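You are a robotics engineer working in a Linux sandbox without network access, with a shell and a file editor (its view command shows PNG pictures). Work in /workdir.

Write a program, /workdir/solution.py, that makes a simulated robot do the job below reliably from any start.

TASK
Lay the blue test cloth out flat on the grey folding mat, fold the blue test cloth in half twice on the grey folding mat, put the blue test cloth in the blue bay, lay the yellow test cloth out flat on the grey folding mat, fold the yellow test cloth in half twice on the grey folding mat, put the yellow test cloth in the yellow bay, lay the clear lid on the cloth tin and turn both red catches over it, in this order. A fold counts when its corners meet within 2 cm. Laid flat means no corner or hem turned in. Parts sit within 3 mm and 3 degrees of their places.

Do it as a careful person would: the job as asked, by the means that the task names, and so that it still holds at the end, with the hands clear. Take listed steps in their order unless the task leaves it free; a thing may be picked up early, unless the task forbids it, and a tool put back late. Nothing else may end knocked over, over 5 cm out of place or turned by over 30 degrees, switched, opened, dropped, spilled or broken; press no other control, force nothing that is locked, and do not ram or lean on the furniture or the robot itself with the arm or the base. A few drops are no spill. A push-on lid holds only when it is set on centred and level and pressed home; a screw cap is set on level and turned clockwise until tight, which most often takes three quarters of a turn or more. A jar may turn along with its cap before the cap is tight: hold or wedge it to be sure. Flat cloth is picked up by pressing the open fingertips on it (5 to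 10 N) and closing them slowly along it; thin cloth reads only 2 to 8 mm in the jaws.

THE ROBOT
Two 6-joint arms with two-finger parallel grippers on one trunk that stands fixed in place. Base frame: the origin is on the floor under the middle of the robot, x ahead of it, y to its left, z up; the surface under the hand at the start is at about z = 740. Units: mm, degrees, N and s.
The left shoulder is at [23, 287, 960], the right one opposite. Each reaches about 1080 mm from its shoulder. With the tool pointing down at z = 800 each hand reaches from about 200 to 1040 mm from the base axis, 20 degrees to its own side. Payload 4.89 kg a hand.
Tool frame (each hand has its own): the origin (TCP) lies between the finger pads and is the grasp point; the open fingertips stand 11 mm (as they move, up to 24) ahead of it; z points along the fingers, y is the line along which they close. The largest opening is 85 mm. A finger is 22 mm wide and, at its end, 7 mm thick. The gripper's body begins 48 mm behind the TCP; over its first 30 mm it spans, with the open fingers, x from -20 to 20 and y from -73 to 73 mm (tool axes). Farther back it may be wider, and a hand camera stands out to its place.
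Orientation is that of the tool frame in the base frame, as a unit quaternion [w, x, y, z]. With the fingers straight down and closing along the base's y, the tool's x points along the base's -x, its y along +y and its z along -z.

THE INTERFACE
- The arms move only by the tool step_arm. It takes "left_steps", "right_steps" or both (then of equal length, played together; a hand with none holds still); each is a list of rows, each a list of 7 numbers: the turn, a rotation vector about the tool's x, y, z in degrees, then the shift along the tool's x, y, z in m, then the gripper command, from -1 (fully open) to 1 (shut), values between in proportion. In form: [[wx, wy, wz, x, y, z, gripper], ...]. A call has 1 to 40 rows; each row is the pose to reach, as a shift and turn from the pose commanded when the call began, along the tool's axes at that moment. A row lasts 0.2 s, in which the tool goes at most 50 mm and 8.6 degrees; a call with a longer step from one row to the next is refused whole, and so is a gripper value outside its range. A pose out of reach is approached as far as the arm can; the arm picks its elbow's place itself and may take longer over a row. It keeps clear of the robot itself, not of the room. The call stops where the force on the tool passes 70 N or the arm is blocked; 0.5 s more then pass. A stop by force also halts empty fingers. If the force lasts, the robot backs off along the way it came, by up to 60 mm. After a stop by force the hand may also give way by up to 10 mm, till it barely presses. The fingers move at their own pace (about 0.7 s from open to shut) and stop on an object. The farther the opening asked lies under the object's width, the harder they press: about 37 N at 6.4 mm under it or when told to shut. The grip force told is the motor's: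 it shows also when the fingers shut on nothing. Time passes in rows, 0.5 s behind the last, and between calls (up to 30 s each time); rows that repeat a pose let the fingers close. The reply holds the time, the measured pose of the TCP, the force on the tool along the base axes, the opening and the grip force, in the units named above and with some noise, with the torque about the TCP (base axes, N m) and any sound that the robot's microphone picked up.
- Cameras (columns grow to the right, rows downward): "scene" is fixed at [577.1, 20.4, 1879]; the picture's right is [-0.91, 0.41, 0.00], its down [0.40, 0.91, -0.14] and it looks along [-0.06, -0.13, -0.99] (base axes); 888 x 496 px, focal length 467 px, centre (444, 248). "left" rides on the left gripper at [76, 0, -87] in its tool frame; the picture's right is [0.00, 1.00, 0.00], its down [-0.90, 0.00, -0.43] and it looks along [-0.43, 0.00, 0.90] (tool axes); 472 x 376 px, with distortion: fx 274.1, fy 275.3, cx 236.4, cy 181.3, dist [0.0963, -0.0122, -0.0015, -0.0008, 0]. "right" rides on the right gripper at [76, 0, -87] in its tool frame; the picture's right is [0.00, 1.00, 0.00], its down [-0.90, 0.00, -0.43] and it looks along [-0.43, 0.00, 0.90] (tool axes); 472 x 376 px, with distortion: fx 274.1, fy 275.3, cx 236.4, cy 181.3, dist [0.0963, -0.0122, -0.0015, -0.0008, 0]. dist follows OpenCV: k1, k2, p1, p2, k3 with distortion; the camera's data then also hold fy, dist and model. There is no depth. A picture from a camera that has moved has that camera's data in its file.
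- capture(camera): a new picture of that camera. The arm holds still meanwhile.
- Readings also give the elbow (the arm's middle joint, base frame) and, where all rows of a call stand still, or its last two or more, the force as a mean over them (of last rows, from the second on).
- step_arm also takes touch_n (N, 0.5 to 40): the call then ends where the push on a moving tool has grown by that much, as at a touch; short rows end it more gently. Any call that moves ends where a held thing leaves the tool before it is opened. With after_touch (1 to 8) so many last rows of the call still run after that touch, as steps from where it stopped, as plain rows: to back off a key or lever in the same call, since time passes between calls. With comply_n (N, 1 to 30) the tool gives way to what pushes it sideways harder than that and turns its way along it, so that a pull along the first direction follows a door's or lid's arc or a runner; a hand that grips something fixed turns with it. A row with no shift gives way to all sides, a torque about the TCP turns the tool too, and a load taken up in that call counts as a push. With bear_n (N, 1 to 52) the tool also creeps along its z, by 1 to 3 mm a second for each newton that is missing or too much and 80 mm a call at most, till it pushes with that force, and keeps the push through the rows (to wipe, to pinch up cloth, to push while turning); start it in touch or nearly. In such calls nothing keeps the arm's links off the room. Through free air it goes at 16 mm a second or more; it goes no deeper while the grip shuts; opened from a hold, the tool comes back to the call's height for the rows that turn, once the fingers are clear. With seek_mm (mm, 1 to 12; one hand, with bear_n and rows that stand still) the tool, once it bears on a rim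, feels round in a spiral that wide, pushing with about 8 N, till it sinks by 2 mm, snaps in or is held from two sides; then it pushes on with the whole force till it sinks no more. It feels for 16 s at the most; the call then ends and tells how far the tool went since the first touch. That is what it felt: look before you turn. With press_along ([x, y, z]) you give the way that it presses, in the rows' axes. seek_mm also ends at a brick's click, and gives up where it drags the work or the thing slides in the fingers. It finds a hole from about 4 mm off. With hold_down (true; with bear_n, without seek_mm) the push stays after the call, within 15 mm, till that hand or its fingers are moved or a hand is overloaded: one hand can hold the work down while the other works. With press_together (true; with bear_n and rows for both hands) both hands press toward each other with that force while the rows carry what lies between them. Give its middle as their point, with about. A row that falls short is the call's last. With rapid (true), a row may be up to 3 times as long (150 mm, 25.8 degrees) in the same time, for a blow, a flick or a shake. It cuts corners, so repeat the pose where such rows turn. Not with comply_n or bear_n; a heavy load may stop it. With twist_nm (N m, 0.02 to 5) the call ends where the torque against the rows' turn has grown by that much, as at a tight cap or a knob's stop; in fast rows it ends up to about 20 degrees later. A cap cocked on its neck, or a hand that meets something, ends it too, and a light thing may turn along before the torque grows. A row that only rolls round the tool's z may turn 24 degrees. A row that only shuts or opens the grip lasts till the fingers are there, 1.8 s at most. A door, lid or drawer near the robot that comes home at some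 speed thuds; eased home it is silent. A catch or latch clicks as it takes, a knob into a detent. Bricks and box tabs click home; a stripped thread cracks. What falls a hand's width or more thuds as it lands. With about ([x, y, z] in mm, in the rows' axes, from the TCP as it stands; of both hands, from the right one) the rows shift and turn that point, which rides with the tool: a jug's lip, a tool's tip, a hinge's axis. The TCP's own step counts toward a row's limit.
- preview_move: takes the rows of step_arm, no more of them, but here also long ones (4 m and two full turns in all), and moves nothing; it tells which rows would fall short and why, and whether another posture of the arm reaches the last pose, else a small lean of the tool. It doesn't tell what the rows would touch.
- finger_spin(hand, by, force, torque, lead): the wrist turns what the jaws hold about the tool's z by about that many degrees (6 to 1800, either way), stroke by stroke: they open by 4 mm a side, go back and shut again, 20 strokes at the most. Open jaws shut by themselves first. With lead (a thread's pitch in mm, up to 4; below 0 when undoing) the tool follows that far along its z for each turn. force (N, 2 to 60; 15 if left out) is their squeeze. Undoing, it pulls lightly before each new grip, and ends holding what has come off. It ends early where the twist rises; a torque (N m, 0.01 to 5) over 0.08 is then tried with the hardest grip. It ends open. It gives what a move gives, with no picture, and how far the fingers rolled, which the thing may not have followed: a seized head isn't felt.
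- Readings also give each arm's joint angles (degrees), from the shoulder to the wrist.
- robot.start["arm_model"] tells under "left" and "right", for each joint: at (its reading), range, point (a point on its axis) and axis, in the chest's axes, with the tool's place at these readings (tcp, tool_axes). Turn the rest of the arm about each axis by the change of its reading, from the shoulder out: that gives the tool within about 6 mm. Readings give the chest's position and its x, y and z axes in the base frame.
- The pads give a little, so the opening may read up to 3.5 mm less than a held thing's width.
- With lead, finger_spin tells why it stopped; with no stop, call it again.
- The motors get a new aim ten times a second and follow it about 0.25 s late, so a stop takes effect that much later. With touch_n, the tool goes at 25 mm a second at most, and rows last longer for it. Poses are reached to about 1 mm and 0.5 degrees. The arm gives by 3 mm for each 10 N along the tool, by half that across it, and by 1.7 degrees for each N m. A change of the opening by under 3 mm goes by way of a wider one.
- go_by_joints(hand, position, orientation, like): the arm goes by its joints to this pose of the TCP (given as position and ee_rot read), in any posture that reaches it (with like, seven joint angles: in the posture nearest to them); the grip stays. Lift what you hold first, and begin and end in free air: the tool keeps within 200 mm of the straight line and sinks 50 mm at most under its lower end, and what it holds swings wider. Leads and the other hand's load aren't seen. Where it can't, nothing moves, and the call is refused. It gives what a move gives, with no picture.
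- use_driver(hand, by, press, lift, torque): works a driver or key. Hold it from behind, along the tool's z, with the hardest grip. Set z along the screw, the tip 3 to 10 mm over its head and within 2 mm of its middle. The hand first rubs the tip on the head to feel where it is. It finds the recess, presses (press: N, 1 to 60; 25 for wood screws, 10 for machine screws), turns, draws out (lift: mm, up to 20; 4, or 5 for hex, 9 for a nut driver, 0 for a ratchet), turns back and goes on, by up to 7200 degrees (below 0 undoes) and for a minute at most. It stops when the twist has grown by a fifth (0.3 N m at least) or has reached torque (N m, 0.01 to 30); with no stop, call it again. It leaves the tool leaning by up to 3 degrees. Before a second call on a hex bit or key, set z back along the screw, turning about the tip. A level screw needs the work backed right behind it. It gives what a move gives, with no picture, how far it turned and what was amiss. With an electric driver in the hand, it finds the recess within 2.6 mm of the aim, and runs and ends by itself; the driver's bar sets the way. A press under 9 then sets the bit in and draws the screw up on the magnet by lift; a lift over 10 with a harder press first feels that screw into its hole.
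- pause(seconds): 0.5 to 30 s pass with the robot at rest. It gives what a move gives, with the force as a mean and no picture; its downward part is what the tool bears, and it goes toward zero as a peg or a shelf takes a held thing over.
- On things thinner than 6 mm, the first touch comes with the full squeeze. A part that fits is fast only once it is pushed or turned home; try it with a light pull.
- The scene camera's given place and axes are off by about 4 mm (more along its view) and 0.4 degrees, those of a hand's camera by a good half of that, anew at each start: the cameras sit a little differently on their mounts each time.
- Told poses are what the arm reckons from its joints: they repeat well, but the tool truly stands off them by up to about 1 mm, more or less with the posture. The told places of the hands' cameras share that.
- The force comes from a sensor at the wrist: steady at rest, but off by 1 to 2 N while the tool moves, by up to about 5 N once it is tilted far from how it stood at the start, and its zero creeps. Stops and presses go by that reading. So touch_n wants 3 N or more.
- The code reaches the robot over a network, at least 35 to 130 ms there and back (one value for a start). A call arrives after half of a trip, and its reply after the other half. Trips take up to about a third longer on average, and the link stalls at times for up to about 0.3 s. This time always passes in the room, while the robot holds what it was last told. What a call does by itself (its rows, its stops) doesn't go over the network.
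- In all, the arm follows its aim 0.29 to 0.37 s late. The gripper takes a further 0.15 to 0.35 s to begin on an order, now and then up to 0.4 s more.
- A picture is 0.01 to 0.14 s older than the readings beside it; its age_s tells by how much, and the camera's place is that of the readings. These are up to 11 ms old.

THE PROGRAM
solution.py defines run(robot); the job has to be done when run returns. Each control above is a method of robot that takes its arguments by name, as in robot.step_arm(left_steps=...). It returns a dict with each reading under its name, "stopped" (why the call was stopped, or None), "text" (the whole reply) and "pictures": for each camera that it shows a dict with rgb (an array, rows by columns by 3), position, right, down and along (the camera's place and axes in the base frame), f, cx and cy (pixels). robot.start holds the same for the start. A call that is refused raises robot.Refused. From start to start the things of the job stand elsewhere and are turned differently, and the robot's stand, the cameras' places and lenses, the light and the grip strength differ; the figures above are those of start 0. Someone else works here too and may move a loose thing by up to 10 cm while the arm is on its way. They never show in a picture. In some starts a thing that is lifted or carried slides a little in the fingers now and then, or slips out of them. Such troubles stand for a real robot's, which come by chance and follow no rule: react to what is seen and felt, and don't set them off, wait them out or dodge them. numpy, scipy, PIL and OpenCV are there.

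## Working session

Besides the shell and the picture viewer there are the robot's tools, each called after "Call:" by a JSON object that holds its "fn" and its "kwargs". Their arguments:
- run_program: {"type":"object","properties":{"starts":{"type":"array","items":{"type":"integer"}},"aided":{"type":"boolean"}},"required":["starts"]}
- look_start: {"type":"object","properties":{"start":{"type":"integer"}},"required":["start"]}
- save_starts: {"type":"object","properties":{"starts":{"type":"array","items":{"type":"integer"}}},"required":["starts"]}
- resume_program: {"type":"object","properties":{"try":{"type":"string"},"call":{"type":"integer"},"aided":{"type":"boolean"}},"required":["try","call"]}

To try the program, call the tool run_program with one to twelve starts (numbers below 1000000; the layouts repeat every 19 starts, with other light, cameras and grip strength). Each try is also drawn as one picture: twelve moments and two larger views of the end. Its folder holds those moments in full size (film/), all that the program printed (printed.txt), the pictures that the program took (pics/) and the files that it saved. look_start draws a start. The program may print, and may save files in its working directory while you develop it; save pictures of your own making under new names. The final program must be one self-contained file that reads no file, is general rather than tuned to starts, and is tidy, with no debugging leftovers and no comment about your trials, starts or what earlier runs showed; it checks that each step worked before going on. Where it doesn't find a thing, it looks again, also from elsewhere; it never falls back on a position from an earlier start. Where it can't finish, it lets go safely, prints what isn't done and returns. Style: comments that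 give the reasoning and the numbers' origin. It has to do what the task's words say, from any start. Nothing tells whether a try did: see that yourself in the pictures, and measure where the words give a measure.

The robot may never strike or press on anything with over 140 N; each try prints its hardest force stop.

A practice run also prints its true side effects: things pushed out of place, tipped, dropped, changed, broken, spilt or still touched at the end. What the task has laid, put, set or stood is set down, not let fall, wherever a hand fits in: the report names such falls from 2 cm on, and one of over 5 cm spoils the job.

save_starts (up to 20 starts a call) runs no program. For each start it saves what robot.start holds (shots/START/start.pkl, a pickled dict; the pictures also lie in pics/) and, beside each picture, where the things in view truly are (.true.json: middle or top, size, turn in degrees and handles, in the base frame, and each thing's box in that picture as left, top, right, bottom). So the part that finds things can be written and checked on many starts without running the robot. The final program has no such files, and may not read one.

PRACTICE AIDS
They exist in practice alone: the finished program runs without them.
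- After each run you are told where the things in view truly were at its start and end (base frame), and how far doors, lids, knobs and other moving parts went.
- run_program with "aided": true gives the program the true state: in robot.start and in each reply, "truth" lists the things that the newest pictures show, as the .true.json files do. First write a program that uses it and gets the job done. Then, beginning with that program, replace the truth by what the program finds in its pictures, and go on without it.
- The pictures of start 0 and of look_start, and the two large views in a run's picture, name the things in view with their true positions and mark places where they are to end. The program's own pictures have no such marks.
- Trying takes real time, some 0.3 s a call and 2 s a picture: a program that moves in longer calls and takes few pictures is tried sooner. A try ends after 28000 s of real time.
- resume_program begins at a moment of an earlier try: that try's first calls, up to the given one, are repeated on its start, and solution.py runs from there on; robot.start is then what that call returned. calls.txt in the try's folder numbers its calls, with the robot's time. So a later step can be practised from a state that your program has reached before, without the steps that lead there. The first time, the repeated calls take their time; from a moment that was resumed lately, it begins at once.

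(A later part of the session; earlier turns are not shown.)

```bash
cd /workdir/dev; head -c 29000 p4_cloth.py
```

```text
CLOTH = 277.0        # a flat cloth's side
GIVE = 1 / 3         # mm by which the arm gives for a newton along the tool
BITE = 38.0          # the cloth buckles in waves of 35 mm, so a grip gathers that much and a little more


class Grip:
    """Fingers that bear on the cloth `wide` apart round `start` and meet at `end`.

    `step` is how much higher the finger at `end` stands, on top of the layers.
    """

    def __init__(self, start, end, wide, yaw, step=0.0):
        self.start, self.end, self.wide, self.yaw, self.step = start, end, wide, wrap(yaw, 180), step
        self.floor, self.press, self.lean, self.nip = MAT_Z, 1.5, vec(0, 0), False

    def facing(self, yaw):
        """The gripper closes alike after a half turn; take the turn that is nearer to this yaw."""
        self.yaw = yaw + wrap(self.yaw - yaw, 180)
        return self

    def feet(self):
        return self.start + np.outer((-1, 1), way(self.yaw + 90)) * (self.wide / 2 + 7)

    def axes(self, gap=0):
        return down(self.yaw, self.lean + unit(self.end - self.start) * np.degrees(self.step / (max(gap, 16) + 7)))

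    def pose(self, gap, lift, step=None):
        """The way point at which the lowest fingertip edge is `lift` over the floor."""
        axes = self.axes(gap)
        z = self.floor + lift + (gap / 2 + 5) * abs(axes[2, 1]) + 11 * abs(axes[2, 0])
        return tips(at(self.end + (self.start - self.end) * gap / self.wide, z), axes, gap, step)


def pinch(spot, ridge, wide=45.0):
    """Both fingers on the cloth raise a ridge between them. Only the top layer comes up."""
    return Grip(spot, spot, wide, heading(ridge))


def plough(rim, inward):
    """One finger holds the cloth down while the other, set on its rim, pushes up a ridge."""
    if OPT['style'] == 'plough' or OPT.get('missed'):
        return Grip(rim + inward * 13, rim + inward * 38, 50, heading(inward) + 90, 1.5)
    grip = Grip(rim + inward * (4 + 22), rim + inward * (4 + 44), 44, heading(inward) + 90, 1.0)
    grip.nip = True
    return grip


def by_hands(pair):
    """The left hand takes the grip farther left, or else the nearer one."""
    return dict(zip(HANDS, sorted(pair, key=lambda grip: 0.15 * grip.end[0] - grip.end[1])))


class Folder:
    """Spreads, folds and stows one cloth.

    A sharp bend stays in the cloth as a crease, and a creased corner stands up. So all grips keep off the corners.
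    """

    def __init__(self, arms, bench, colour):
        self.arms, self.bench, self.colour = arms, bench, colour
        self.mat = Box(bench.mat, 0, MAT_SIZE)
        # Both hands reach best at y = 0; the mat has 70 mm to spare on that side.
        self.middle = bench.mat + vec(0, np.clip(-80 - bench.mat[1], 0, 70))
        self.held = [self.middle]
        self.sense = -1 if colour == "blue" else 1
        self.random = np.random.default_rng(0)

    def look(self, spot):
        arms = self.arms
        if spot[0] < self.mat.centre[0] + 120:
            pose = eye(at(spot, MAT_Z), 460)
        else:
            pose = eye(at(vec(spot[0], min(spot[1], -20)), MAT_Z), 380, lean=15)
        plan = Plan(arms.view("right", pose, left=self.bench.parked("left")), spot, vec(270, 330), z=MAT_Z + 3, grey=self.bench.grey)
        # The bays are framed in the cloths' colours.
        return find_cloth(plan, self.colour, self.bench.tin.outside(plan.xy) > 8)

    def find(self, first):
        """The cloth's whole outline. Look where it should be, then on the mat and round it."""
        spots = [first, self.middle] + [self.mat.centre + offset for offset in ((330, 120), (330, -160), (0, 250), (0, -150))]
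        for spot in spots:
            for _ in range(3):
                outline = self.look(spot)
                if not outline:
                    break
                if outline.whole:
                    return outline
                spot = outline.centre
            if outline:
                return outline
        raise Trouble(f"the {self.colour} cloth is not in sight")

    def is_free(self, grip):
        """Clear of the tin and the back wall, and no finger has to climb the mat's edge."""
        climbs = self.mat.outside(grip.feet()).max() > -8 and self.mat.outside(grip.end) < 8
        return not climbs and self.bench.tin.outside(grip.feet()).min() > 45 and grip.start[0] < self.mat.centre[0] + 420

    def bear(self, grips, force, above=80):
        """Set the open fingertips on the cloth and find the depth at which they press with this force."""
        arms = self.arms
        for grip in grips.values():
            grip.floor = MAT_Z if self.mat.outside(grip.start) < 0 else TABLE_Z
        if not arms.move({h: [g.pose(g.wide, above), g.pose(g.wide, 25), ()] for h, g in grips.items()}):
            return False
        zero = {h: arms.force(h)[2] for h in grips}
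        for attempt in range(4):
            if not arms.move({h: [g.pose(g.wide, -g.press, 9), (), ()] for h, g in grips.items()}, pressed=attempt > 0):
                return False
            felt = {h: arms.force(h)[2] - zero[h] for h in grips}
            for hand, grip in grips.items():
                grip.press += 2.0 if felt[hand] < 1 else (force - felt[hand]) * GIVE
            if min(felt.values()) >= 1:
                break
        dbg('FELT', *felt.values())
        return True

    def take(self, grips, force=6.0):
        """Press on the cloth, shut the fingers along it and lift it a little; True if every hand holds some."""
        arms = self.arms
        if not self.bear(grips, force):
            return False
        shares = [*np.linspace(1, 0, 8), 0]
        nip = any(g.nip for g in grips.values())
        if nip and OPT['style'] == 'one':
            shares = [*np.linspace(1, 0, 8), 0, 0]
            arms.play({h: [g.pose(g.wide * now, force * GIVE * 0.65 * max(0, 1 - 4 * now) - g.press)[:2] + (g.wide * then,)
                           for now, then in zip(shares, shares[1:])] for h, g in grips.items()}, pressed=True)
        elif nip:
            shares = [*np.linspace(1, 0.14, 7), 0.14]
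            arms.play({h: [g.pose(g.wide * now, -g.press)[:2] + (g.wide * then,) for now, then in zip(shares, shares[1:])] for h, g in grips.items()}, pressed=True)
            arms.play({h: [g.pose(0, force * GIVE * 0.8 - g.press)[:3]] * 2 for h, g in grips.items()}, pressed=True)
        for _ in range(0 if nip else 3):
            # The fingers follow their order a row later than the arm does. Shut, they are so stiff that they
            # chatter on the mat, so they leave it as soon as the cloth stands between them.
            rows = {h: [g.pose(g.wide * now, (force * GIVE + 1.5) * max(0, 1 - now / 0.3) - g.press)[:2] + (g.wide * then,)
                        for now, then in zip(shares, shares[1:])] for h, g in grips.items()}
            if arms.play(rows, pressed=True) or max(map(arms.gap, grips)) < 5:
                break
            left = max(arms.gap(h) / g.wide for h, g in grips.items())
            shares = [left] + [share for share in shares if share < left - 0.07 or share == 0]
        arms.move({h: [g.pose(0, 20 + max(0, -g.press), 12)] for h, g in grips.items()}, pressed=True)
        dbg('GRIP', *[arms.gap(h) for h in grips], 'nip' if nip else '')
        OPT['missed'] = nip and not all(arms.gap(h) > 1.0 for h in grips)
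        # Empty fingers read under 1 mm.
        return all(arms.gap(h) > 1.0 for h in grips)

    def release(self, hands, onward=vec(0, 0), gap=28):
        """Open, and leave the way that the gripped hem is to fall."""
        places = {h: self.arms.pos(h) + at(30 * onward, 0) for h in hands}
        self.arms.move({h: [(None, None, gap), (), (place + 20 * UP, None, None, 20), (place + 70 * UP,)] for h, place in places.items()})

    def fetch(self, outline):
        """Lift the cloth by a jutting point and draw it out along the mat; a true corner then trails."""
        arms = self.arms
        options = []
        for corner in outline.corners:
            grip = plough(corner.tip, corner.inward)
            for hand in HANDS:
                # Pointing down, a hand reaches 925 mm from its arm's base axis.
                reach = norm(grip.start - vec(60, 420 * SIDE[hand]))
                cost = abs(corner.angle - 85) + 0.1 * reach + 10 * max(0, reach - 890) + 200 * (not self.is_free(grip))
                options.append((cost + 40 * (hand == "left") + 25 * self.random.random(), hand, grip))
        _, hand, grip = min(options, key=lambda option: option[0])
        if hand == "left":
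            arms.go("right", *self.bench.parked("right"))
        end = self.middle + vec(0, -165 if hand == "right" else -100)
        if self.take({hand: grip}):
            # The cloth's diagonal is 390 mm long.
            arms.move({hand: [(at(grip.end - vec(60, 0), 950),), (at(end + vec(30, 370), 1130), down()), (), (),
                              tips(at(end, 765), down(0, vec(0, 20)), 0, 35)]})
            self.held = [end]
        self.release([hand], vec(0, -1))

    def along_hem(self, outline, first, last):
        """Grips on the hem that runs counterclockwise between two corners."""
        along = unit(last - first)
        grips = []
        for corner, sense in ((first, 1), (last, -1)):
            spot = corner + sense * OPT['inset'] * along
            grips.append(plough(spot - left_of(along) * outline.depth(spot), left_of(along)))
        return grips

    def choose(self, outline):
        """Two grips to hang the cloth from, best the ends of a hem.

        What hung lowest last time was free to fall open, so true corners and hems are likeliest there.
        """
        def trailing(place):
            if len(self.held) == 1:
                return norm(place - self.held[0])
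            return abs(cross(unit(self.held[1] - self.held[0]), place - self.held[0]))

        farthest = max(trailing(point) for point in outline.points[::5])
        options = []
        if outline.area > 0.82 * CLOTH ** 2:
            quad = outline.quad()
            for side, (length, stray, _) in enumerate(zip(*outline.flaws())):
                ends = quad[side], quad[(side + 1) % 4]
                score = 1.5 * trailing(np.mean(ends, 0)) / farthest - max(0, abs(length - CLOTH) - 6) / 14 - stray / 8
                options.append((score + 5, self.along_hem(outline, *ends), 'quad'))

        def genuine(corner):
            share = trailing(corner.tip) / farthest
            square = np.exp(-((corner.angle - 90) / 28) ** 2) * (0.5 + 0.5 * min(1, min(corner.edges) / 70))
            return np.log(square * (1.0 if share > 0.9 else 0.7 if share > 0.4 else 0.4) + 0.03)

        for first in outline.corners:
            for last in outline.corners:
                count = (last.index - first.index) % len(outline.points)
                chord = norm(last.tip - first.tip)
                if not 0 < count <= len(outline.points) / 2:
                    continue
                arc = outline.arc(first.index, first.index + count)
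                score = genuine(first) + genuine(last) - 1.4 * (chord > CLOTH + 18) - 0.7 * (2 * count > CLOTH + 35)
                if abs(chord - CLOTH) < 18 and np.abs(cross(arc - arc[0], unit(arc[-1] - arc[0]))).max() < 14 and min(first.angle, last.angle) > 65:
                    options.append((score + 1, self.along_hem(outline, first.tip, last.tip), 'hem'))
                options.append((score + min(0, chord - 220) / 100, [plough(c.tip, c.inward) for c in (first, last)], 'points'))

        def has_room(first, last):
            # Upright hands need 125 mm side by side. One behind the other, the left wrist stands out between them.
            span = last.start - first.start
            return norm(span) > (125 if abs(span[1]) > 0.45 * norm(span) else 215)

        # A little chance keeps a stubborn shape from meeting the same grips again.
        options = [(score + 0.3 * self.random.normal(), grips, kind) for score, grips, kind in options
                   if has_room(*grips) and all(map(self.is_free, grips))]
        if options:
            dbg('CHOICE', max(options, key=lambda option: option[0])[2], *[f'{k}={v}' for k, v in OPT.items()])
        return max(options, key=lambda option: option[0])[1] if options else None

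    def spread(self, outline, pair):
        """Hang the cloth taut between the hands and draw it down onto the mat, the same face up."""
        arms = self.arms
        grips = by_hands(pair)
        ends = {h: g.end for h, g in grips.items()}
        span = ends["left"] - ends["right"]
        spin = wrap(90 - heading(span))
        ahead = vec(np.sign(cross(span, outline.centre - ends["right"])), 0)

        def awkward(yaws):
            # The camera stands 85 mm out behind each hand, and must miss the other hand.
            cameras = {h: ends[h] - 85 * way(yaws[h]) for h in HANDS}
            room = min(norm(cameras["left"] - cameras["right"]) + 20, *(norm(cameras[h] - ends[OTHER[h]]) for h in HANDS))
            over = max(abs(SIDE[h] * (yaws[h] + extra) + 21) - 151 for h in HANDS for extra in (0, spin))
            return sum(abs(yaws[h] + spin / 2) for h in HANDS) + 8 * max(0, 140 - room) + 50 * max(0, over)

        yaws = min(({"left": grips["left"].yaw + a, "right": grips["right"].yaw + b} for a in (-180, 0, 180) for b in (-180, 0, 180)), key=awkward)
        dbg('PAIR', ends['left'], ends['right'], 'spin', spin, 'ahead', ahead[0], *yaws.values())
        if not self.take({h: g.facing(yaws[h]) for h, g in grips.items()}):
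            return self.release(HANDS)
        # It hangs over the edge of the mat that its lower hem is to lie at, as far as the arms allow.
        start = vec(np.clip(self.middle[0] - 190 * ahead[0], 250, 745), self.middle[1])
        middle, half = (ends["left"] + ends["right"]) / 2, norm(span) / 2 - 4
        arms.move({h: [(at(middle + share * (start - middle) + SIDE[h] * half * way(90 - spin * (1 - share)), z), down(yaws[h] + spin * share))
                       for share, z in ((0, 850), (0.15, 950), (0.4, 1020), (0.7, 1045), (1, 1045))] for h in HANDS})

        def pull():
            return (arms.force("right")[1] - arms.force("left")[1]) / 2

        for _ in range(3):
            if pull() > 0.75 or min(map(arms.gap, HANDS)) < 1 or arms.move(
                    {h: [(at(start + vec(0, SIDE[h] * 180), 1045), None, None, 3.5)] for h in HANDS}, touch_n=3):
                break
        half = (arms.pos("left")[1] - arms.pos("right")[1]) / 2 - np.clip(1 + 1.2 * pull(), 0, 6)
        dbg('WIDTH', 2 * half, pull(), *map(arms.gap, HANDS))
        end = self.middle + ahead * (CLOTH / 2 - (30 if pair[0].nip else 22))

        def pose(hand, place, z, tilt=0, step=None, gap=0):
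            return tips(at(place + vec(0, SIDE[hand] * half), z), down(yaws[hand] + spin, -ahead * tilt), gap, step)

        tilt, high = OPT['tilt'], OPT['high']
        for _ in range(3):
            if arms.move({h: [pose(h, start, 1000), pose(h, end - 40 * ahead, 800, tilt, 35), pose(h, end, 775, tilt, 20),
                              pose(h, end, MAT_Z + high, tilt, 10)] for h in HANDS}) or max(map(arms.gap, HANDS)) < 1:
                break
            start = (arms.pos("left") + arms.pos("right"))[:2] / 2
        self.held = [end + vec(0, SIDE[h] * half) for h in HANDS]
        self.release(HANDS, ahead)

    def smooth(self, outline):
        """Slide the cloth by the hem that trailed, so that the hem that was held rolls out from under it."""
        arms = self.arms
        quad = outline.quad()
        first, last = max(zip(quad, np.roll(quad, -1, 0)), key=lambda ends: norm(np.mean(ends, 0) - np.mean(self.held, 0)))
        along = unit(last - first)
        inward = left_of(along)
        spots = first + 50 * along, last - 50 * along
        grips = by_hands([pinch(spot + inward * (16 - outline.depth(spot)), inward, 50).facing(0) for spot in spots])
        room = -self.mat.outside(np.array(spots)).max() if abs(inward[0]) > 0.7 else 0
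        if room > 30 and self.bear(grips, 5.0):
            poses = {h: g.pose(g.wide, -g.press) for h, g in grips.items()}
            shift = at(-inward * min(room - 15, OPT['drag']), 0)
            arms.move({h: [(p, None, None), (p + shift + vec(0, 1.5 * SIDE[h], 0), None, None, 8), (), (p + shift + 40 * UP, None, None, 20)]
                       for h, (p, *_) in poses.items()}, pressed=True)

    def is_flat(self, outline):
        """A hem turned in takes 17 mm or more off a side, a corner turned in 12 mm off its tip."""
        lengths, strays, cuts = outline.flaws()
        dbg('FLAWS', outline.area / CLOTH ** 2 * 100, lengths, strays, cuts)
        return np.abs(lengths - CLOTH).max() < 10 and strays.max() < 7 and cuts.max() < 16 and self.mat.outside(outline.points).max() < -5

    def fold_once(self, flat):
        """Lift the cloth by its middle line, so that the halves hang evenly, and lay it down toward the tin."""
        arms = self.arms
        quad = flat.quad()
        near, far = quad[:2].mean(0), quad[2:].mean(0)
        along = unit(far - near)
        grips = {"left": pinch(near + 12 * along, along).facing(0), "right": pinch(far - 12 * along, along).facing(0)}
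        if not self.take(grips):
            self.release(HANDS)
            return False
        half = norm(far - near) / 2 - 12
        top = MAT_Z + CLOTH / 2 + 14
        goal = self.middle + vec(-12, -70)

        def pose(hand, place, z, yaw=0, tilt=0, step=None):
            return tips(at(place - SIDE[hand] * half * way(yaw), z), down(yaw, vec(0, tilt)), 0, step)

        arms.move({h: [pose(h, (near + far) / 2, MAT_Z + 85, heading(along), 0, 25), pose(h, (near + far) / 2, top, heading(along), 0, 25),
                       pose(h, goal + vec(0, 165), top, 0, 0, 30), pose(h, goal + vec(0, 165), MAT_Z + 130),
                       pose(h, goal + vec(0, 105), MAT_Z + 100, 0, 12, 25), pose(h, goal + vec(0, 40), MAT_Z + 32, 0, 22, 25),
                       pose(h, goal, MAT_Z + 14, 0, 25, 18)] for h in HANDS})
        self.release(HANDS, vec(0, -1), 24)
        self.held = [goal + vec(-half, 0), goal + vec(half, 0)]
        return True

    def press(self, first, last, shares, depth):
        """Press a crease flat, so that it stays where it is. It runs counterclockwise between two corners."""
        along = unit(last - first)
        path = []
        for share in shares:
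            spot = first + share * (last - first) + 9 * left_of(along)
            grip = Grip(spot, spot, 63, heading(along) + 90).facing(45)
            path += [grip.pose(63, 34), grip.pose(63, 8, 14), grip.pose(63, depth, 5), (), grip.pose(63, 34, 20)]
        self.arms.move({"right": [(path[0][0] + 50 * UP, *path[0][1:])] + path})

    def hem_offsets(self, rim, inward):
        """How far inside a guess the outermost hem lies at each of the left hand's fingers, as its camera sees it."""
        plan = Plan(self.arms.look("left"), rim, vec(60, 60), z=MAT_Z + 2, mm=0.5, grey=self.bench.grey)
        depths = np.arange(-25, 30, 0.5)
        # The fingers hide their own places, so the hem is traced on both sides of each.
        lines = rim + np.outer((-38, -14, 14, 38), left_of(inward))[:, None] + np.outer(depths, inward)
        colour = plan.sample(cv2.GaussianBlur(plan.cloth_colour(self.colour), (0, 0), 2), lines)
        found = depths[np.argmax(colour > 0.5, axis=1)]
        dbg('HEM', found)
        return found.reshape(2, 2).mean(1)

    def fold_again(self, strip):
        arms = self.arms
        quad = strip.quad()
        vertex, rim = quad[1:3].mean(0), (quad[0] + quad[3]) / 2
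        inward = left_of(unit(quad[0] - quad[3]))
        lower, upper = pinch(rim, inward).facing(-90), pinch(vertex - 13 * inward, inward).facing(90)
        lower.lean, upper.lean = -OPT['back2'] * inward, -5 * inward
        grips = {"left": lower, "right": upper}
        arms.move({"right": [(at(vertex + 60 * inward, 900), upper.axes(), 45)], "left": [lower.pose(45, 100), lower.pose(45, 25), (), ()]})
        rim = rim + self.hem_offsets(rim, inward).mean() * inward
        tell(self.colour, 'hover')
        margin = OPT['margin']
        land = 0.4 * margin

        def shifted(edge, lean):
            lower.start = lower.end = rim + (edge + 11 * np.cos(np.radians(lean))) * inward
            lower.lean = lean * inward
            return lower.pose(lower.wide, -lower.press, 4)

        edge = land - margin
        lower.press = 0.0
        shifted(edge, -OPT['back2'])
        self.bear({"left": lower}, OPT['light'], 25)
        goal = land
        for _ in range(4):
            arms.move({"left": [shifted(edge, -OPT['back2']), shifted(goal, -OPT['back2']), (), ()]}, pressed=True)
            edge, goal = goal, self.hem_offsets(rim, inward).max() + land
            tell(self.colour, 'drag')
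            if goal < edge + 1.2:
                break
        rock = shifted(edge, 0)
        lower.press += 1.5 + (5 - OPT['light']) * GIVE
        arms.move({"left": [rock, shifted(edge, OPT['lean2']), ()]}, pressed=True)
        arms.look("left"); tell(self.colour, 'rock')
        self.bear({"right": upper}, 8)
        shares = [*np.linspace(1, 0, 7), 0, 0]
        arms.play({h: [g.pose(g.wide * now, -g.press * min(1, 0.3 + 4 * now))[:2] + (g.wide * then,) for now, then in zip(shares, shares[1:])]
                   for h, g in grips.items()}, pressed=True)
        dbg('GRIP', *[arms.gap(h) for h in grips], 'edge', edge)
        if min(map(arms.gap, HANDS)) < 1:
            arms.look("left"); tell(self.colour, 'empty')
            shares = [*np.linspace(0, 1, 7), 1, 1]
            arms.play({h: [g.pose(g.wide * now, -g.press * min(1, 0.3 + 4 * now))[:2] + (g.wide * then,) for now, then in zip(shares, shares[1:])]
                       for h, g in grips.items()}, pressed=True)
            arms.move({h: [g.pose(g.wide, 80, 20)] for h, g in grips.items()}, pressed=True)
            return False
        middle, half = (lower.end + upper.end) / 2, norm(lower.end - upper.end) / 2
        onward = vec(self.sense, 0)
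        goal = vec(self.mat.centre[0] + (25 if self.sense < 0 else 0), max(self.mat.centre[1] - 120, -250))

        def pose(hand, place, z, yaw=90, tilt=0, step=None, gap=0):
            lean = -way(yaw) * (grips[hand].lean @ inward) - onward * tilt
            return tips(at(place + SIDE[hand] * half * way(yaw), MAT_Z + z), down(-SIDE[hand] * 90 + yaw - 90, lean), gap, step)

        yaw, tilt = heading(-inward), OPT['tilt2']
        arms.move({h: [pose(h, middle, 70, yaw, 0, 20), pose(h, middle, 148, yaw, 0, 20), pose(h, goal - 160 * onward, 148, 90, 0, 30),
                       pose(h, goal - 160 * onward, 130), ()] for h in HANDS}, pressed=True)
        arms.look("left"); tell(self.colour, 'hang')
        arms.move({h: [pose(h, goal - 102 * onward, 100, 90, 0.5 * tilt, 25), pose(h, goal - 38 * onward, 32, 90, 0.9 * tilt, 25),
                       pose(h, goal, 15, 90, tilt, 18)] for h in HANDS})
        self.release(HANDS, 0.5 * onward, 24)
        self.held = [goal + vec(0, -half), goal + vec(0, half)]
        return True

    def stow(self, packet, bay):
        arms = self.arms
        onward = vec(self.sense, 0)
        for attempt in range(3):
            spot = self.held[0] + vec(0, -2 + 5 * attempt) - 6 * attempt * onward
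            grip = Grip(spot + 12 * onward, spot, 50, 90).facing(90)
            grip.lean = -onward * 18
            arms.move({"right": [grip.pose(50, 80), grip.pose(50, 20), grip.pose(50, 2, 9), ()]})
            shares = [*np.linspace(1, 0, 6), 0, 0]
            arms.play({"right": [grip.pose(50 * now, 2 + 2 * (1 - now))[:2] + (50 * then,) for now, then in zip(shares, shares[1:])]})
            dbg('GRIP', arms.gap("right"))
            if arms.gap("right") > 1:
                break
            arms.go("right", *grip.pose(0, 60)[:2])
        diagonal = turn(UP, bay.yaw)[:2, :2] @ vec(self.sense, -1)

        def pose(place, z, lean, spin=0, step=25, gap=0):
            return tips(at(place, z), down(90 + bay.yaw - self.sense * spin, vec(0, -lean)), gap, step)

        end, spin = bay.centre + diagonal * vec(60, 58), OPT['spin4']
        if OPT['stow'] == 'hang':
            entry = bay.centre - 105 * diagonal
            arms.move({"right": [pose(spot - 25 * diagonal, MAT_Z + 90, 20), pose(spot - 55 * diagonal, MAT_Z + 190, 35),
                                 pose(entry, MAT_Z + 225, 35, spin), (), ()]})
            arms.look("right"); tell(self.colour, 'entry')
            arms.move({"right": [pose(bay.centre - 55 * diagonal, MAT_Z + 180, 30, spin), pose(end - 25 * diagonal, 790, 23, spin), pose(end, 760, 23, spin, 12), ()]})
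        else:
            entry = bay.centre - vec(100, 92) * diagonal
            arms.move({"right": [pose(spot + 0.15 * (entry - spot), MAT_Z + 70, 10), pose(entry, MAT_Z + 120, 20, spin), ()]})
            arms.look("right"); tell(self.colour, 'entry')
            arms.move({"right": [pose(bay.centre - vec(25, 5) * diagonal, MAT_Z + 90, 20, spin), pose(end - vec(22, 10) * diagonal, 778, 23, spin, 18), pose(end, 760, 23, spin, 12), ()]})
        place = arms.pos("right")
        arms.move({"right": [(None, None, 22), (), (place + 30 * UP, None, None, 12), (place + vec(0, 50, 130),)]})
        return True
```

```bash
cd /workdir/dev; tail -c +29001 p4_cloth.py; cat d0.py f1.py z_log.py mk.sh
```

```text
OPT = dict(inset=27, tilt=0, high=12, drag=42, inset2=60, extra=10, tilt2=52, step2=1, force2=7, side4=0, step4=1, force4=7, bite4=38, lean4=22)
def cloth(name): return TRUTH[name + ' test cloth']
def corners(name): return np.array(cloth(name)['own_corners'])
def tell(name, tag=''):
    if name + ' test cloth' in TRUTH: dbg('TRUE', tag, name, corners(name), str(cloth(name)['lies_open']), cloth(name)['top_z'])
def run(robot):
    a = Arms(robot); b = Bench(a)
    rng = np.random.default_rng(int(abs(a.pos('right').sum() * 100) + 1000 * robot.start['pictures']['scene']['f']))
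    pick = lambda *v: v[rng.integers(len(v))]
    b.survey(); b.see_tin(); b.clear_mat()
    for colour, off, sx in (('blue', (315, 140), -90), ('yellow', (340, -130), 90)):
        f = Folder(a, b, colour); f.random = rng
        OPT.update(missed=0, style=pick('one', 'two', 'one', 'two', 'plough'), margin=pick(7, 10), light=pick(2, 3.5), back2=pick(4, 8), lean2=30, tilt2=25, press1=pick(0, 1), press2=pick(0, 1),
                   stow=pick('hang', 'drag'), spin4=pick(0, 25))
        if OPT['stow'] == 'hang': f.sense = 1
        o = f.find(b.mat + off)
        for it in range(8):
            tell(colour, f'it{it}')
            flat = f.is_flat(o)
            if not flat and o.area > 0.86 * CLOTH ** 2 and len(f.held) == 2:
                f.smooth(o); o = f.find(f.middle); tell(colour, 'smooth'); flat = f.is_flat(o)
            if flat or it == 7: break
            OPT.update(pick(dict(tilt=0, high=12), dict(tilt=-12, high=9)), inset=27)
            pair = f.choose(o) if f.mat.outside(o.centre) < 0 else None
            if pair: f.spread(o, pair)
            else: f.fetch(o)
            o = f.find(f.middle)
        dbg('KW', *[f'{k}={v}' for k, v in OPT.items()])
        if o.area < 0.9 * CLOTH ** 2: return
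        for k in range(2):
            ok = f.fold_once(o); o = f.find(f.middle); tell(colour, 'fold1'); dbg('QUAD', o.quad(), *o.flaws())
            if ok: break
        if OPT['press1']:
            q = o.quad(); f.press(q[1], q[2], (0.25, 0.75, 0.38, 0.62), -1); o = f.find(f.middle); tell(colour, 'press1')
        for k in range(3):
            ok = f.fold_again(o); o = f.find(f.middle)
            if ok: break
        tell(colour, 'fold2'); dbg('QUAD', o.quad(), *o.flaws())
        if OPT['press2']:
            q = o.quad()
            if f.sense > 0: f.press(q[2], q[3], (0.68,), 1); f.press(q[1], q[2], (0.32,), 1)
            else: f.press(q[0], q[1], (0.32,), 1); f.press(q[1], q[2], (0.68,), 1)
            o = f.find(f.middle); tell(colour, 'press2')
        tin = b.see_tin()[0]; bay = Box(tin.centre + sx * way(tin.yaw), tin.yaw, (174, 174))
        f.stow(o, bay)
        b.see_tin(); tell(colour, 'bay'); dbg('BAY', bay.centre, b.tin.centre - tin.centre)


# ---- development wrapper ----
import json as _json, time as _time, sys as _sys, traceback as _tb
TRUTH = {}
_LOG = None
def dbg(*a):
    _LOG.write(' '.join(str(np.round(x, 1).tolist()) if isinstance(x, (np.ndarray, float, np.floating)) else str(x) for x in a) + '\n'); _LOG.flush()
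class _Spy:
    def __init__(s, robot):
        s._r = robot; s.start = robot.start; s.Refused = robot.Refused; s.n = 0; s.t0 = _time.time(); s.pics = []
        s._truth(robot.start)
    def _truth(s, rep):
        t = rep.get('truth') or []
        t = t['things'] if isinstance(t, dict) else t
        for o in t: TRUTH[o['name']] = o
        return t
    def __getattr__(s, name):
        f = getattr(s._r, name)
        def call(**kw):
            rep = f(**kw); s.n += 1
            t = s._truth(rep)
            opt = {k: v for k, v in kw.items() if not k.endswith('_steps')}
            hs = [h for h in ('left', 'right') if h + '_steps' in kw]
            n = len(kw[hs[0] + '_steps']) if hs else ''
            line = f"[{s.n} {_time.time()-s.t0:.0f}s t={rep.get('time_s')}] {name} {n} {opt or ''}"
            for h in hs: line += f" {h[0]}:{rep[h+'_position']} F{rep[h+'_ft_force']} T{rep[h+'_ft_torque'][:2]} g{rep[h+'_finger_gap']}/{rep[h+'_gripper_force']}"
            if rep.get('stopped'): line += ' STOP ' + rep['stopped'][:70]
            for l in rep.get('text', '').split('\n'):
                if l and not l.startswith(('left_', 'right_', 'time_s', 'chest', 'stops so', 'stopped in', 'left joints', 'right joints', 'truth')) and name != 'capture': line += ' | ' + l[:200]
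            dbg(line)
            if name == 'capture':
                import pickle
                p = dict(rep['pictures'][kw['camera']]); p['png'] = cv2.imencode('.png', p.pop('rgb'))[1]
                with open('caps.pkl', 'ab') as fh:
                    pickle.dump(dict(n=s.n, camera=kw['camera'], pic=p, truth={o['name']: o for o in t}, state={k: v for k, v in rep.items() if k not in ('pictures', 'truth', 'text')}), fh)
            return rep
        return call
_run = run
def run(robot):
    global _LOG
    _LOG = open('log.txt', 'w')
    try:
        _run(_Spy(robot))
    except Exception:
        dbg(_tb.format_exc()); print('EXC', _tb.format_exc()[-200:])
#!/bin/bash
cd /workdir/dev; cat "$@" z_log.py > ../solution.py; python3 -c "import ast;ast.parse(open('../solution.py').read())"; date
```

```bash
cd /workdir/dev; sed -n 1,135p p4_050.py; cat an.py t21.py t20.py u.py; ls /workdir /workdir/dev; ls /workdir/tries 2>/dev/null | tail -20
```

```text
CLOTH = 277.0        # a flat cloth's side
GIVE = 1 / 3         # mm by which the arm gives for a newton along the tool
BITE = 38.0          # the cloth buckles in waves of 35 mm, so a grip gathers that much and a little more


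class Grip:
    """Fingers that bear on the cloth `wide` apart round `start` and meet at `end`.

    `step` is how much higher the finger at `end` stands, on top of the layers.
    """

    def __init__(self, start, end, wide, yaw, step=0.0):
        self.start, self.end, self.wide, self.yaw, self.step = start, end, wide, wrap(yaw, 180), step
        self.floor, self.press, self.lean = MAT_Z, 1.5, vec(0, 0)

    def facing(self, yaw):
        """The gripper closes alike after a half turn; take the turn that is nearer to this yaw."""
        self.yaw = yaw + wrap(self.yaw - yaw, 180)
        return self

    def feet(self):
        return self.start + np.outer((-1, 1), way(self.yaw + 90)) * (self.wide / 2 + 7)

    def axes(self, gap=0):
        return down(self.yaw, self.lean + unit(self.end - self.start) * np.degrees(self.step / (max(gap, 16) + 7)))

    def pose(self, gap, lift, step=None):
        """The way point at which the lowest fingertip edge is `lift` over the floor."""
        axes = self.axes(gap)
        z = self.floor + lift + (gap / 2 + 5) * abs(axes[2, 1]) + 11 * abs(axes[2, 0])
        return tips(at(self.end + (self.start - self.end) * gap / self.wide, z), axes, gap, step)


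def pinch(spot, ridge, wide=45.0):
    """Both fingers on the cloth raise a ridge between them. Only the top layer comes up."""
    return Grip(spot, spot, wide, heading(ridge))


def plough(rim, inward, step=1.5, bite=BITE):
    """One finger holds the cloth down while the other sweeps its rim up from the mat, with all its layers."""
    return Grip(rim + inward * (bite - 12) / 2, rim + inward * bite, bite + 12, heading(inward) + 90, step)


def by_hands(pair):
    """The left hand takes the grip farther left, or else the nearer one."""
    return dict(zip(HANDS, sorted(pair, key=lambda grip: 0.15 * grip.end[0] - grip.end[1])))


class Folder:
    """Spreads, folds and stows one cloth.

    A sharp bend stays in the cloth as a crease, and a creased corner stands up. So all grips keep off the corners.
    """

    def __init__(self, arms, bench, colour):
        self.arms, self.bench, self.colour = arms, bench, colour
        self.mat = Box(bench.mat, 0, MAT_SIZE)
        # Both hands reach best at y = 0; the mat has 70 mm to spare on that side.
        self.middle = bench.mat + vec(0, np.clip(-80 - bench.mat[1], 0, 70))
        self.held = [self.middle]
        self.sense = -1 if colour == "blue" else 1
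        self.random = np.random.default_rng(0)

    def look(self, spot):
        arms = self.arms
        if spot[0] < self.mat.centre[0] + 120:
            pose = eye(at(spot, MAT_Z), 460)
        else:
            pose = eye(at(vec(spot[0], min(spot[1], -20)), MAT_Z), 380, lean=15)
        plan = Plan(arms.view("right", pose, left=self.bench.parked("left")), spot, vec(270, 330), z=MAT_Z + 3, grey=self.bench.grey)
        # The bays are framed in the cloths' colours.
        return find_cloth(plan, self.colour, self.bench.tin.outside(plan.xy) > 8)

    def find(self, first):
        """The cloth's whole outline. Look where it should be, then on the mat and round it."""
        spots = [first, self.middle] + [self.mat.centre + offset for offset in ((330, 120), (330, -160), (0, 250), (0, -150))]
        for spot in spots:
            for _ in range(3):
                outline = self.look(spot)
                if not outline:
                    break
                if outline.whole:
                    return outline
                spot = outline.centre
            if outline:
                return outline
        raise Trouble(f"the {self.colour} cloth is not in sight")

    def is_free(self, grip):
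        """Clear of the tin and the back wall, and no finger has to climb the mat's edge."""
        climbs = self.mat.outside(grip.feet()).max() > -8 and self.mat.outside(grip.end) < 8
        return not climbs and self.bench.tin.outside(grip.feet()).min() > 45 and grip.start[0] < self.mat.centre[0] + 420

    def bear(self, grips, force):
        """Set the open fingertips on the cloth and find the depth at which they press with this force."""
        arms = self.arms
        for grip in grips.values():
            grip.floor = MAT_Z if self.mat.outside(grip.start) < 0 else TABLE_Z
        if not arms.move({h: [g.pose(g.wide, 80), g.pose(g.wide, 25), ()] for h, g in grips.items()}):
            return False
        zero = {h: arms.force(h)[2] for h in grips}
        for attempt in range(4):
            if not arms.move({h: [g.pose(g.wide, -g.press, 9), (), ()] for h, g in grips.items()}, pressed=attempt > 0):
                return False
            felt = {h: arms.force(h)[2] - zero[h] for h in grips}
            for hand, grip in grips.items():
                grip.press += 2.0 if felt[hand] < 1 else (force - felt[hand]) * GIVE
            if min(felt.values()) >= 1:
                break
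        dbg('FELT', *felt.values())
        return True

    def take(self, grips, force=6.0):
        """Press on the cloth, shut the fingers along it and lift it a little; True if every hand holds some."""
        arms = self.arms
        if not self.bear(grips, force):
            return False
        shares = [*np.linspace(1, 0, 8), 0]
        for _ in range(3):
            # The fingers follow their order a row later than the arm does. Shut, they are so stiff that they
            # chatter on the mat, so they leave it as soon as the cloth stands between them.
            rows = {h: [g.pose(g.wide * now, (force * GIVE + 1.5) * max(0, 1 - now / 0.3) - g.press)[:2] + (g.wide * then,)
                        for now, then in zip(shares, shares[1:])] for h, g in grips.items()}
            if arms.play(rows, pressed=True) or max(map(arms.gap, grips)) < 5:
                break
            left = max(arms.gap(h) / g.wide for h, g in grips.items())
            shares = [left] + [share for share in shares if share < left - 0.07 or share == 0]
        arms.move({h: [g.pose(0, 20 + max(0, -g.press), 12)] for h, g in grips.items()}, pressed=True)
        dbg('GRIP', *[arms.gap(h) for h in grips])
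        # Empty fingers read under 1 mm.
        return all(arms.gap(h) > 1.0 for h in grips)

    def release(self, hands, onward=vec(0, 0), gap=28):
import glob,re,ast,sys,numpy as np
from u import rundirs
def parse(l):
    c=np.array(ast.literal_eval(l[l.index('[['):l.index(']]')+2])); return c,float(l.split()[-2])
def pairs(c):
    best=min(([(0,1),(2,3)],[(0,3),(1,2)]),key=lambda p:sum(np.linalg.norm(c[a]-c[b]) for a,b in p))
    best=sorted(best,key=lambda p:c[p[0],0])
    return '/'.join(f"{np.linalg.norm(c[a,:2]-c[b,:2]):.0f}:{np.linalg.norm(c[a]-c[b]):.0f}" for a,b in best)
def four(c):
    d=c[:,None]-c[None]; return f"{np.linalg.norm(d[...,:2],axis=-1).max():.0f}:{np.linalg.norm(d,axis=-1).max():.0f}"
if __name__=='__main__':
  keys=sys.argv[2:]
  for d in rundirs(sys.argv[1]):
    s=''; kw={}
    for l in open(d+'/log.txt'):
        w=l.split()
        if not w: continue
        if l.startswith('TRUE'):
            c,op=parse(l)
            if w[1]=='it0': s+='\n'+d.split('start')[1]+w[2][0]+' '
            elif w[1].startswith('it'): s+=f"{op*100:.0f} "; last=c
            elif w[1]=='smooth': s+=f"~{op*100:.0f} "; last=c
            elif w[1]=='fold1': s+=f"\n     z{[int(z-742) for z in last[:,2]]} F1 {pairs(c)} "
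            elif w[1]=='press1': s+=f'P {pairs(c)} '
            elif w[1] in('fold2','press2','bay'): s+=f"{w[1]} {four(c)} "
            if w[1]=='bay': s+=' '.join(k+'='+kw[k] for k in keys)
        elif l.startswith('KW'): kw=dict(x.split('=') for x in w[1:])
        elif l.startswith('CHOICE'):
            k=dict(x.split('=') for x in w[2:]); s+= 'B' if w[1]=='points' else w[1][0]+k['inset']+'t'+k['tilt']; s+='>'
        elif l.startswith('GRIP'):
            g=[float(x) for x in w[1:3] if x[0] in '-0123456789']; s+=('n' if 'nip' in w else '')+('!' if min(g)<=1 else '#' if max(g)>5.5 else '')+(f'e{float(w[-1]):.0f} ' if 'edge' in w else '')
        elif l.startswith('BEHIND'): s+=f"b{float(w[1]):.0f} "
        elif 'STOP' in l and 'touch_n' not in l: s+='(stop)' if 'limit' in l else '(slip)'
        elif 'out of reach' in l: s+='(reach)'
        elif 'Error' in l or 'Trouble' in l: s+=l.strip()[:80]
    print(s[1:] if s[:1]=='\n' else s)
# usage: t21.py RUN tags starts [cols] [scale]
from look import *
from an import four, pairs
import sys
tags=sys.argv[2].split(','); starts=sys.argv[3].split(',')
sc=float(sys.argv[5]) if len(sys.argv)>5 else .8
ims=[cv2.resize(rawview(it),None,fx=sc,fy=sc,interpolation=cv2.INTER_AREA) for it in items(sys.argv[1]) if it['tag'] in tags and (it['start'] in starts or it['start']+it['colour'][0] in starts or starts==['all'])]
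save(ims,int(sys.argv[4]) if len(sys.argv)>4 else 4)
# usage: t20.py RUN tag [raw|half] [cols]
from look import *
from an import four, pairs
import sys
tags=sys.argv[2].split(','); mode=sys.argv[3] if len(sys.argv)>3 else 'raw'
ims=[]
for it in items(sys.argv[1]):
    if it['tag'] in tags:
        if mode=='raw': ims.append(cv2.resize(rawview(it),None,fx=.75,fy=.75,interpolation=cv2.INTER_AREA))
        else: ims.append(view(it,int(mode),int(mode)/170,pairs(it['c']) if it['tag']=='fold1' else four(it['c'])))
save(ims,int(sys.argv[4]) if len(sys.argv)>4 else 4)
import cv2,numpy as np,pickle,json
def project(p,P):
    P=np.asarray(P,float); d=P-np.asarray(p['position'])
    z=d@np.asarray(p['along']); x=d@np.asarray(p['right'])/z; y=d@np.asarray(p['down'])/z
    if 'dist' in p:
        k1,k2,p1,p2,k3=p['dist']; r2=np.minimum(x*x+y*y,3); g=1+k1*r2+k2*r2*r2+k3*r2**3
        x,y=x*g+2*p1*x*y+p2*(r2+2*x*x),y*g+p1*(r2+2*y*y)+2*p2*x*y
    u=p['cx']+p['f']*x; v=p['cy']+p.get('fy',p['f'])*y
    return np.stack([np.where(z>0,u,-1e4),np.where(z>0,v,-1e4)],-1)
def ortho(p,x0,x1,y0,y1,z,s=1.0,grid=0):
    xs=np.arange(x1,x0,-s); ys=np.arange(y1,y0,-s)
    X,Y=np.meshgrid(xs,ys,indexing='ij')
    uv=project(p,np.stack([X,Y,np.full_like(X,z,dtype=float)],-1)).astype(np.float32)
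    im=cv2.remap(np.ascontiguousarray(p['rgb'][:,:,::-1]),uv[...,0],uv[...,1],cv2.INTER_CUBIC)
    if grid:
        for x in range(int(np.ceil(x0/grid))*grid,int(x1),grid):
            r=int((x1-x)/s); cv2.line(im,(0,r),(12,r),(0,0,255)); cv2.putText(im,str(x),(14,r+4),0,.4,(0,255,255))
            for y in range(int(np.ceil(y0/grid))*grid,int(y1),grid):
                c=int((y1-y)/s); cv2.circle(im,(c,r),1,(0,0,255),-1)
        for y in range(int(np.ceil(y0/grid))*grid,int(y1),grid):
            c=int((y1-y)/s); cv2.line(im,(c,0),(c,12),(0,0,255)); cv2.putText(im,str(y),(c-12,24),0,.4,(0,255,255))
    return im
def loadpic(path):
    p=json.load(open(path[:-4]+'.json')); p['rgb']=cv2.imread(path)[:,:,::-1].copy(); return p
def tile(ims,n):
    h=max(i.shape[0] for i in ims); w=max(i.shape[1] for i in ims)
    ims=[cv2.copyMakeBorder(i,0,h-i.shape[0],0,w-i.shape[1],0) for i in ims]
    while len(ims)%n: ims.append(ims[0]*0)
    return np.vstack([np.hstack(ims[j:j+n]) for j in range(0,len(ims),n)])
import glob
def caps(d):
    out=[]
    with open(d+'/caps.pkl','rb') as f:
        while True:
            try: c=pickle.load(f)
            except EOFError: break
            c['pic']['rgb']=cv2.imdecode(c['pic']['png'],1); out.append(c)
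    return out
def rundirs(pat): return sorted(glob.glob(f"/workdir/runs/{pat}"+("" if "start" in pat else "*")),key=lambda s:(s.split('/')[-1][:3],int(s.split('start')[-1].split('_')[0])))
def clothview(c,name=None,half=190,s=1.3,label='',z=745):
    ts=[t for n,t in c['truth'].items() if 'test cloth' in n and (name is None or name in n)]
    if not ts: return np.zeros((10,10,3),np.uint8)
    t=min(ts,key=lambda t:t['centre'][0])
    x,y,_=t['centre']
    im=ortho(c['pic'],x-half,x+half,y-half,y+half,z,s)
    for k,o in enumerate(t['own_corners']):
        q=(int((y+half-o[1])/s),int((x+half-o[0])/s)); cv2.circle(im,q,2,(0,0,255),-1); cv2.putText(im,f'{k}:{int(o[2]-742)}',q,0,.4,(255,255,255))
    cv2.putText(im,label,(4,14),0,.5,(0,0,255),1)
    return im
/workdir:
dev
pics
runs
shots
solution.py
start0

/workdir/dev:
after.py
allcaps.py
allv.py
an.py
base0.py
col.py
d0.py
d1.py
e1.py
e10.py
e11.py
e12.py
e13.py
e14.py
e15.py
e2.py
e3.py
e4.py
e5.py
e6.py
e7.py
e8.py
e9.py
f1.py
g.py
g1.py
g2.py
g3.py
g4.py
heaps.py
look.py
mk.sh
p1_base.py
p2_see.py
p3_050.py
p3_bench.py
p4_050.py
p4_cloth.py
p4_old.py
peek.py
r.sh
raw.py
rep.sh
seq.py
seq2.py
show.py
t1.py
t10.py
t11.py
t12.py
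t13.py
t14.py
t15.py
t16.py
t17.py
t18.py
t19.py
t2.py
t20.py
t21.py
t22.py
t23.py
t3.py
t4.py
t5.py
t6.py
t7.py
t8.py
t9.py
two.py
u.py
v
x10.py
x13.py
x6.py
x8.py
x9.py
x_common.py
y1.py
y2.py
z_log.py
```

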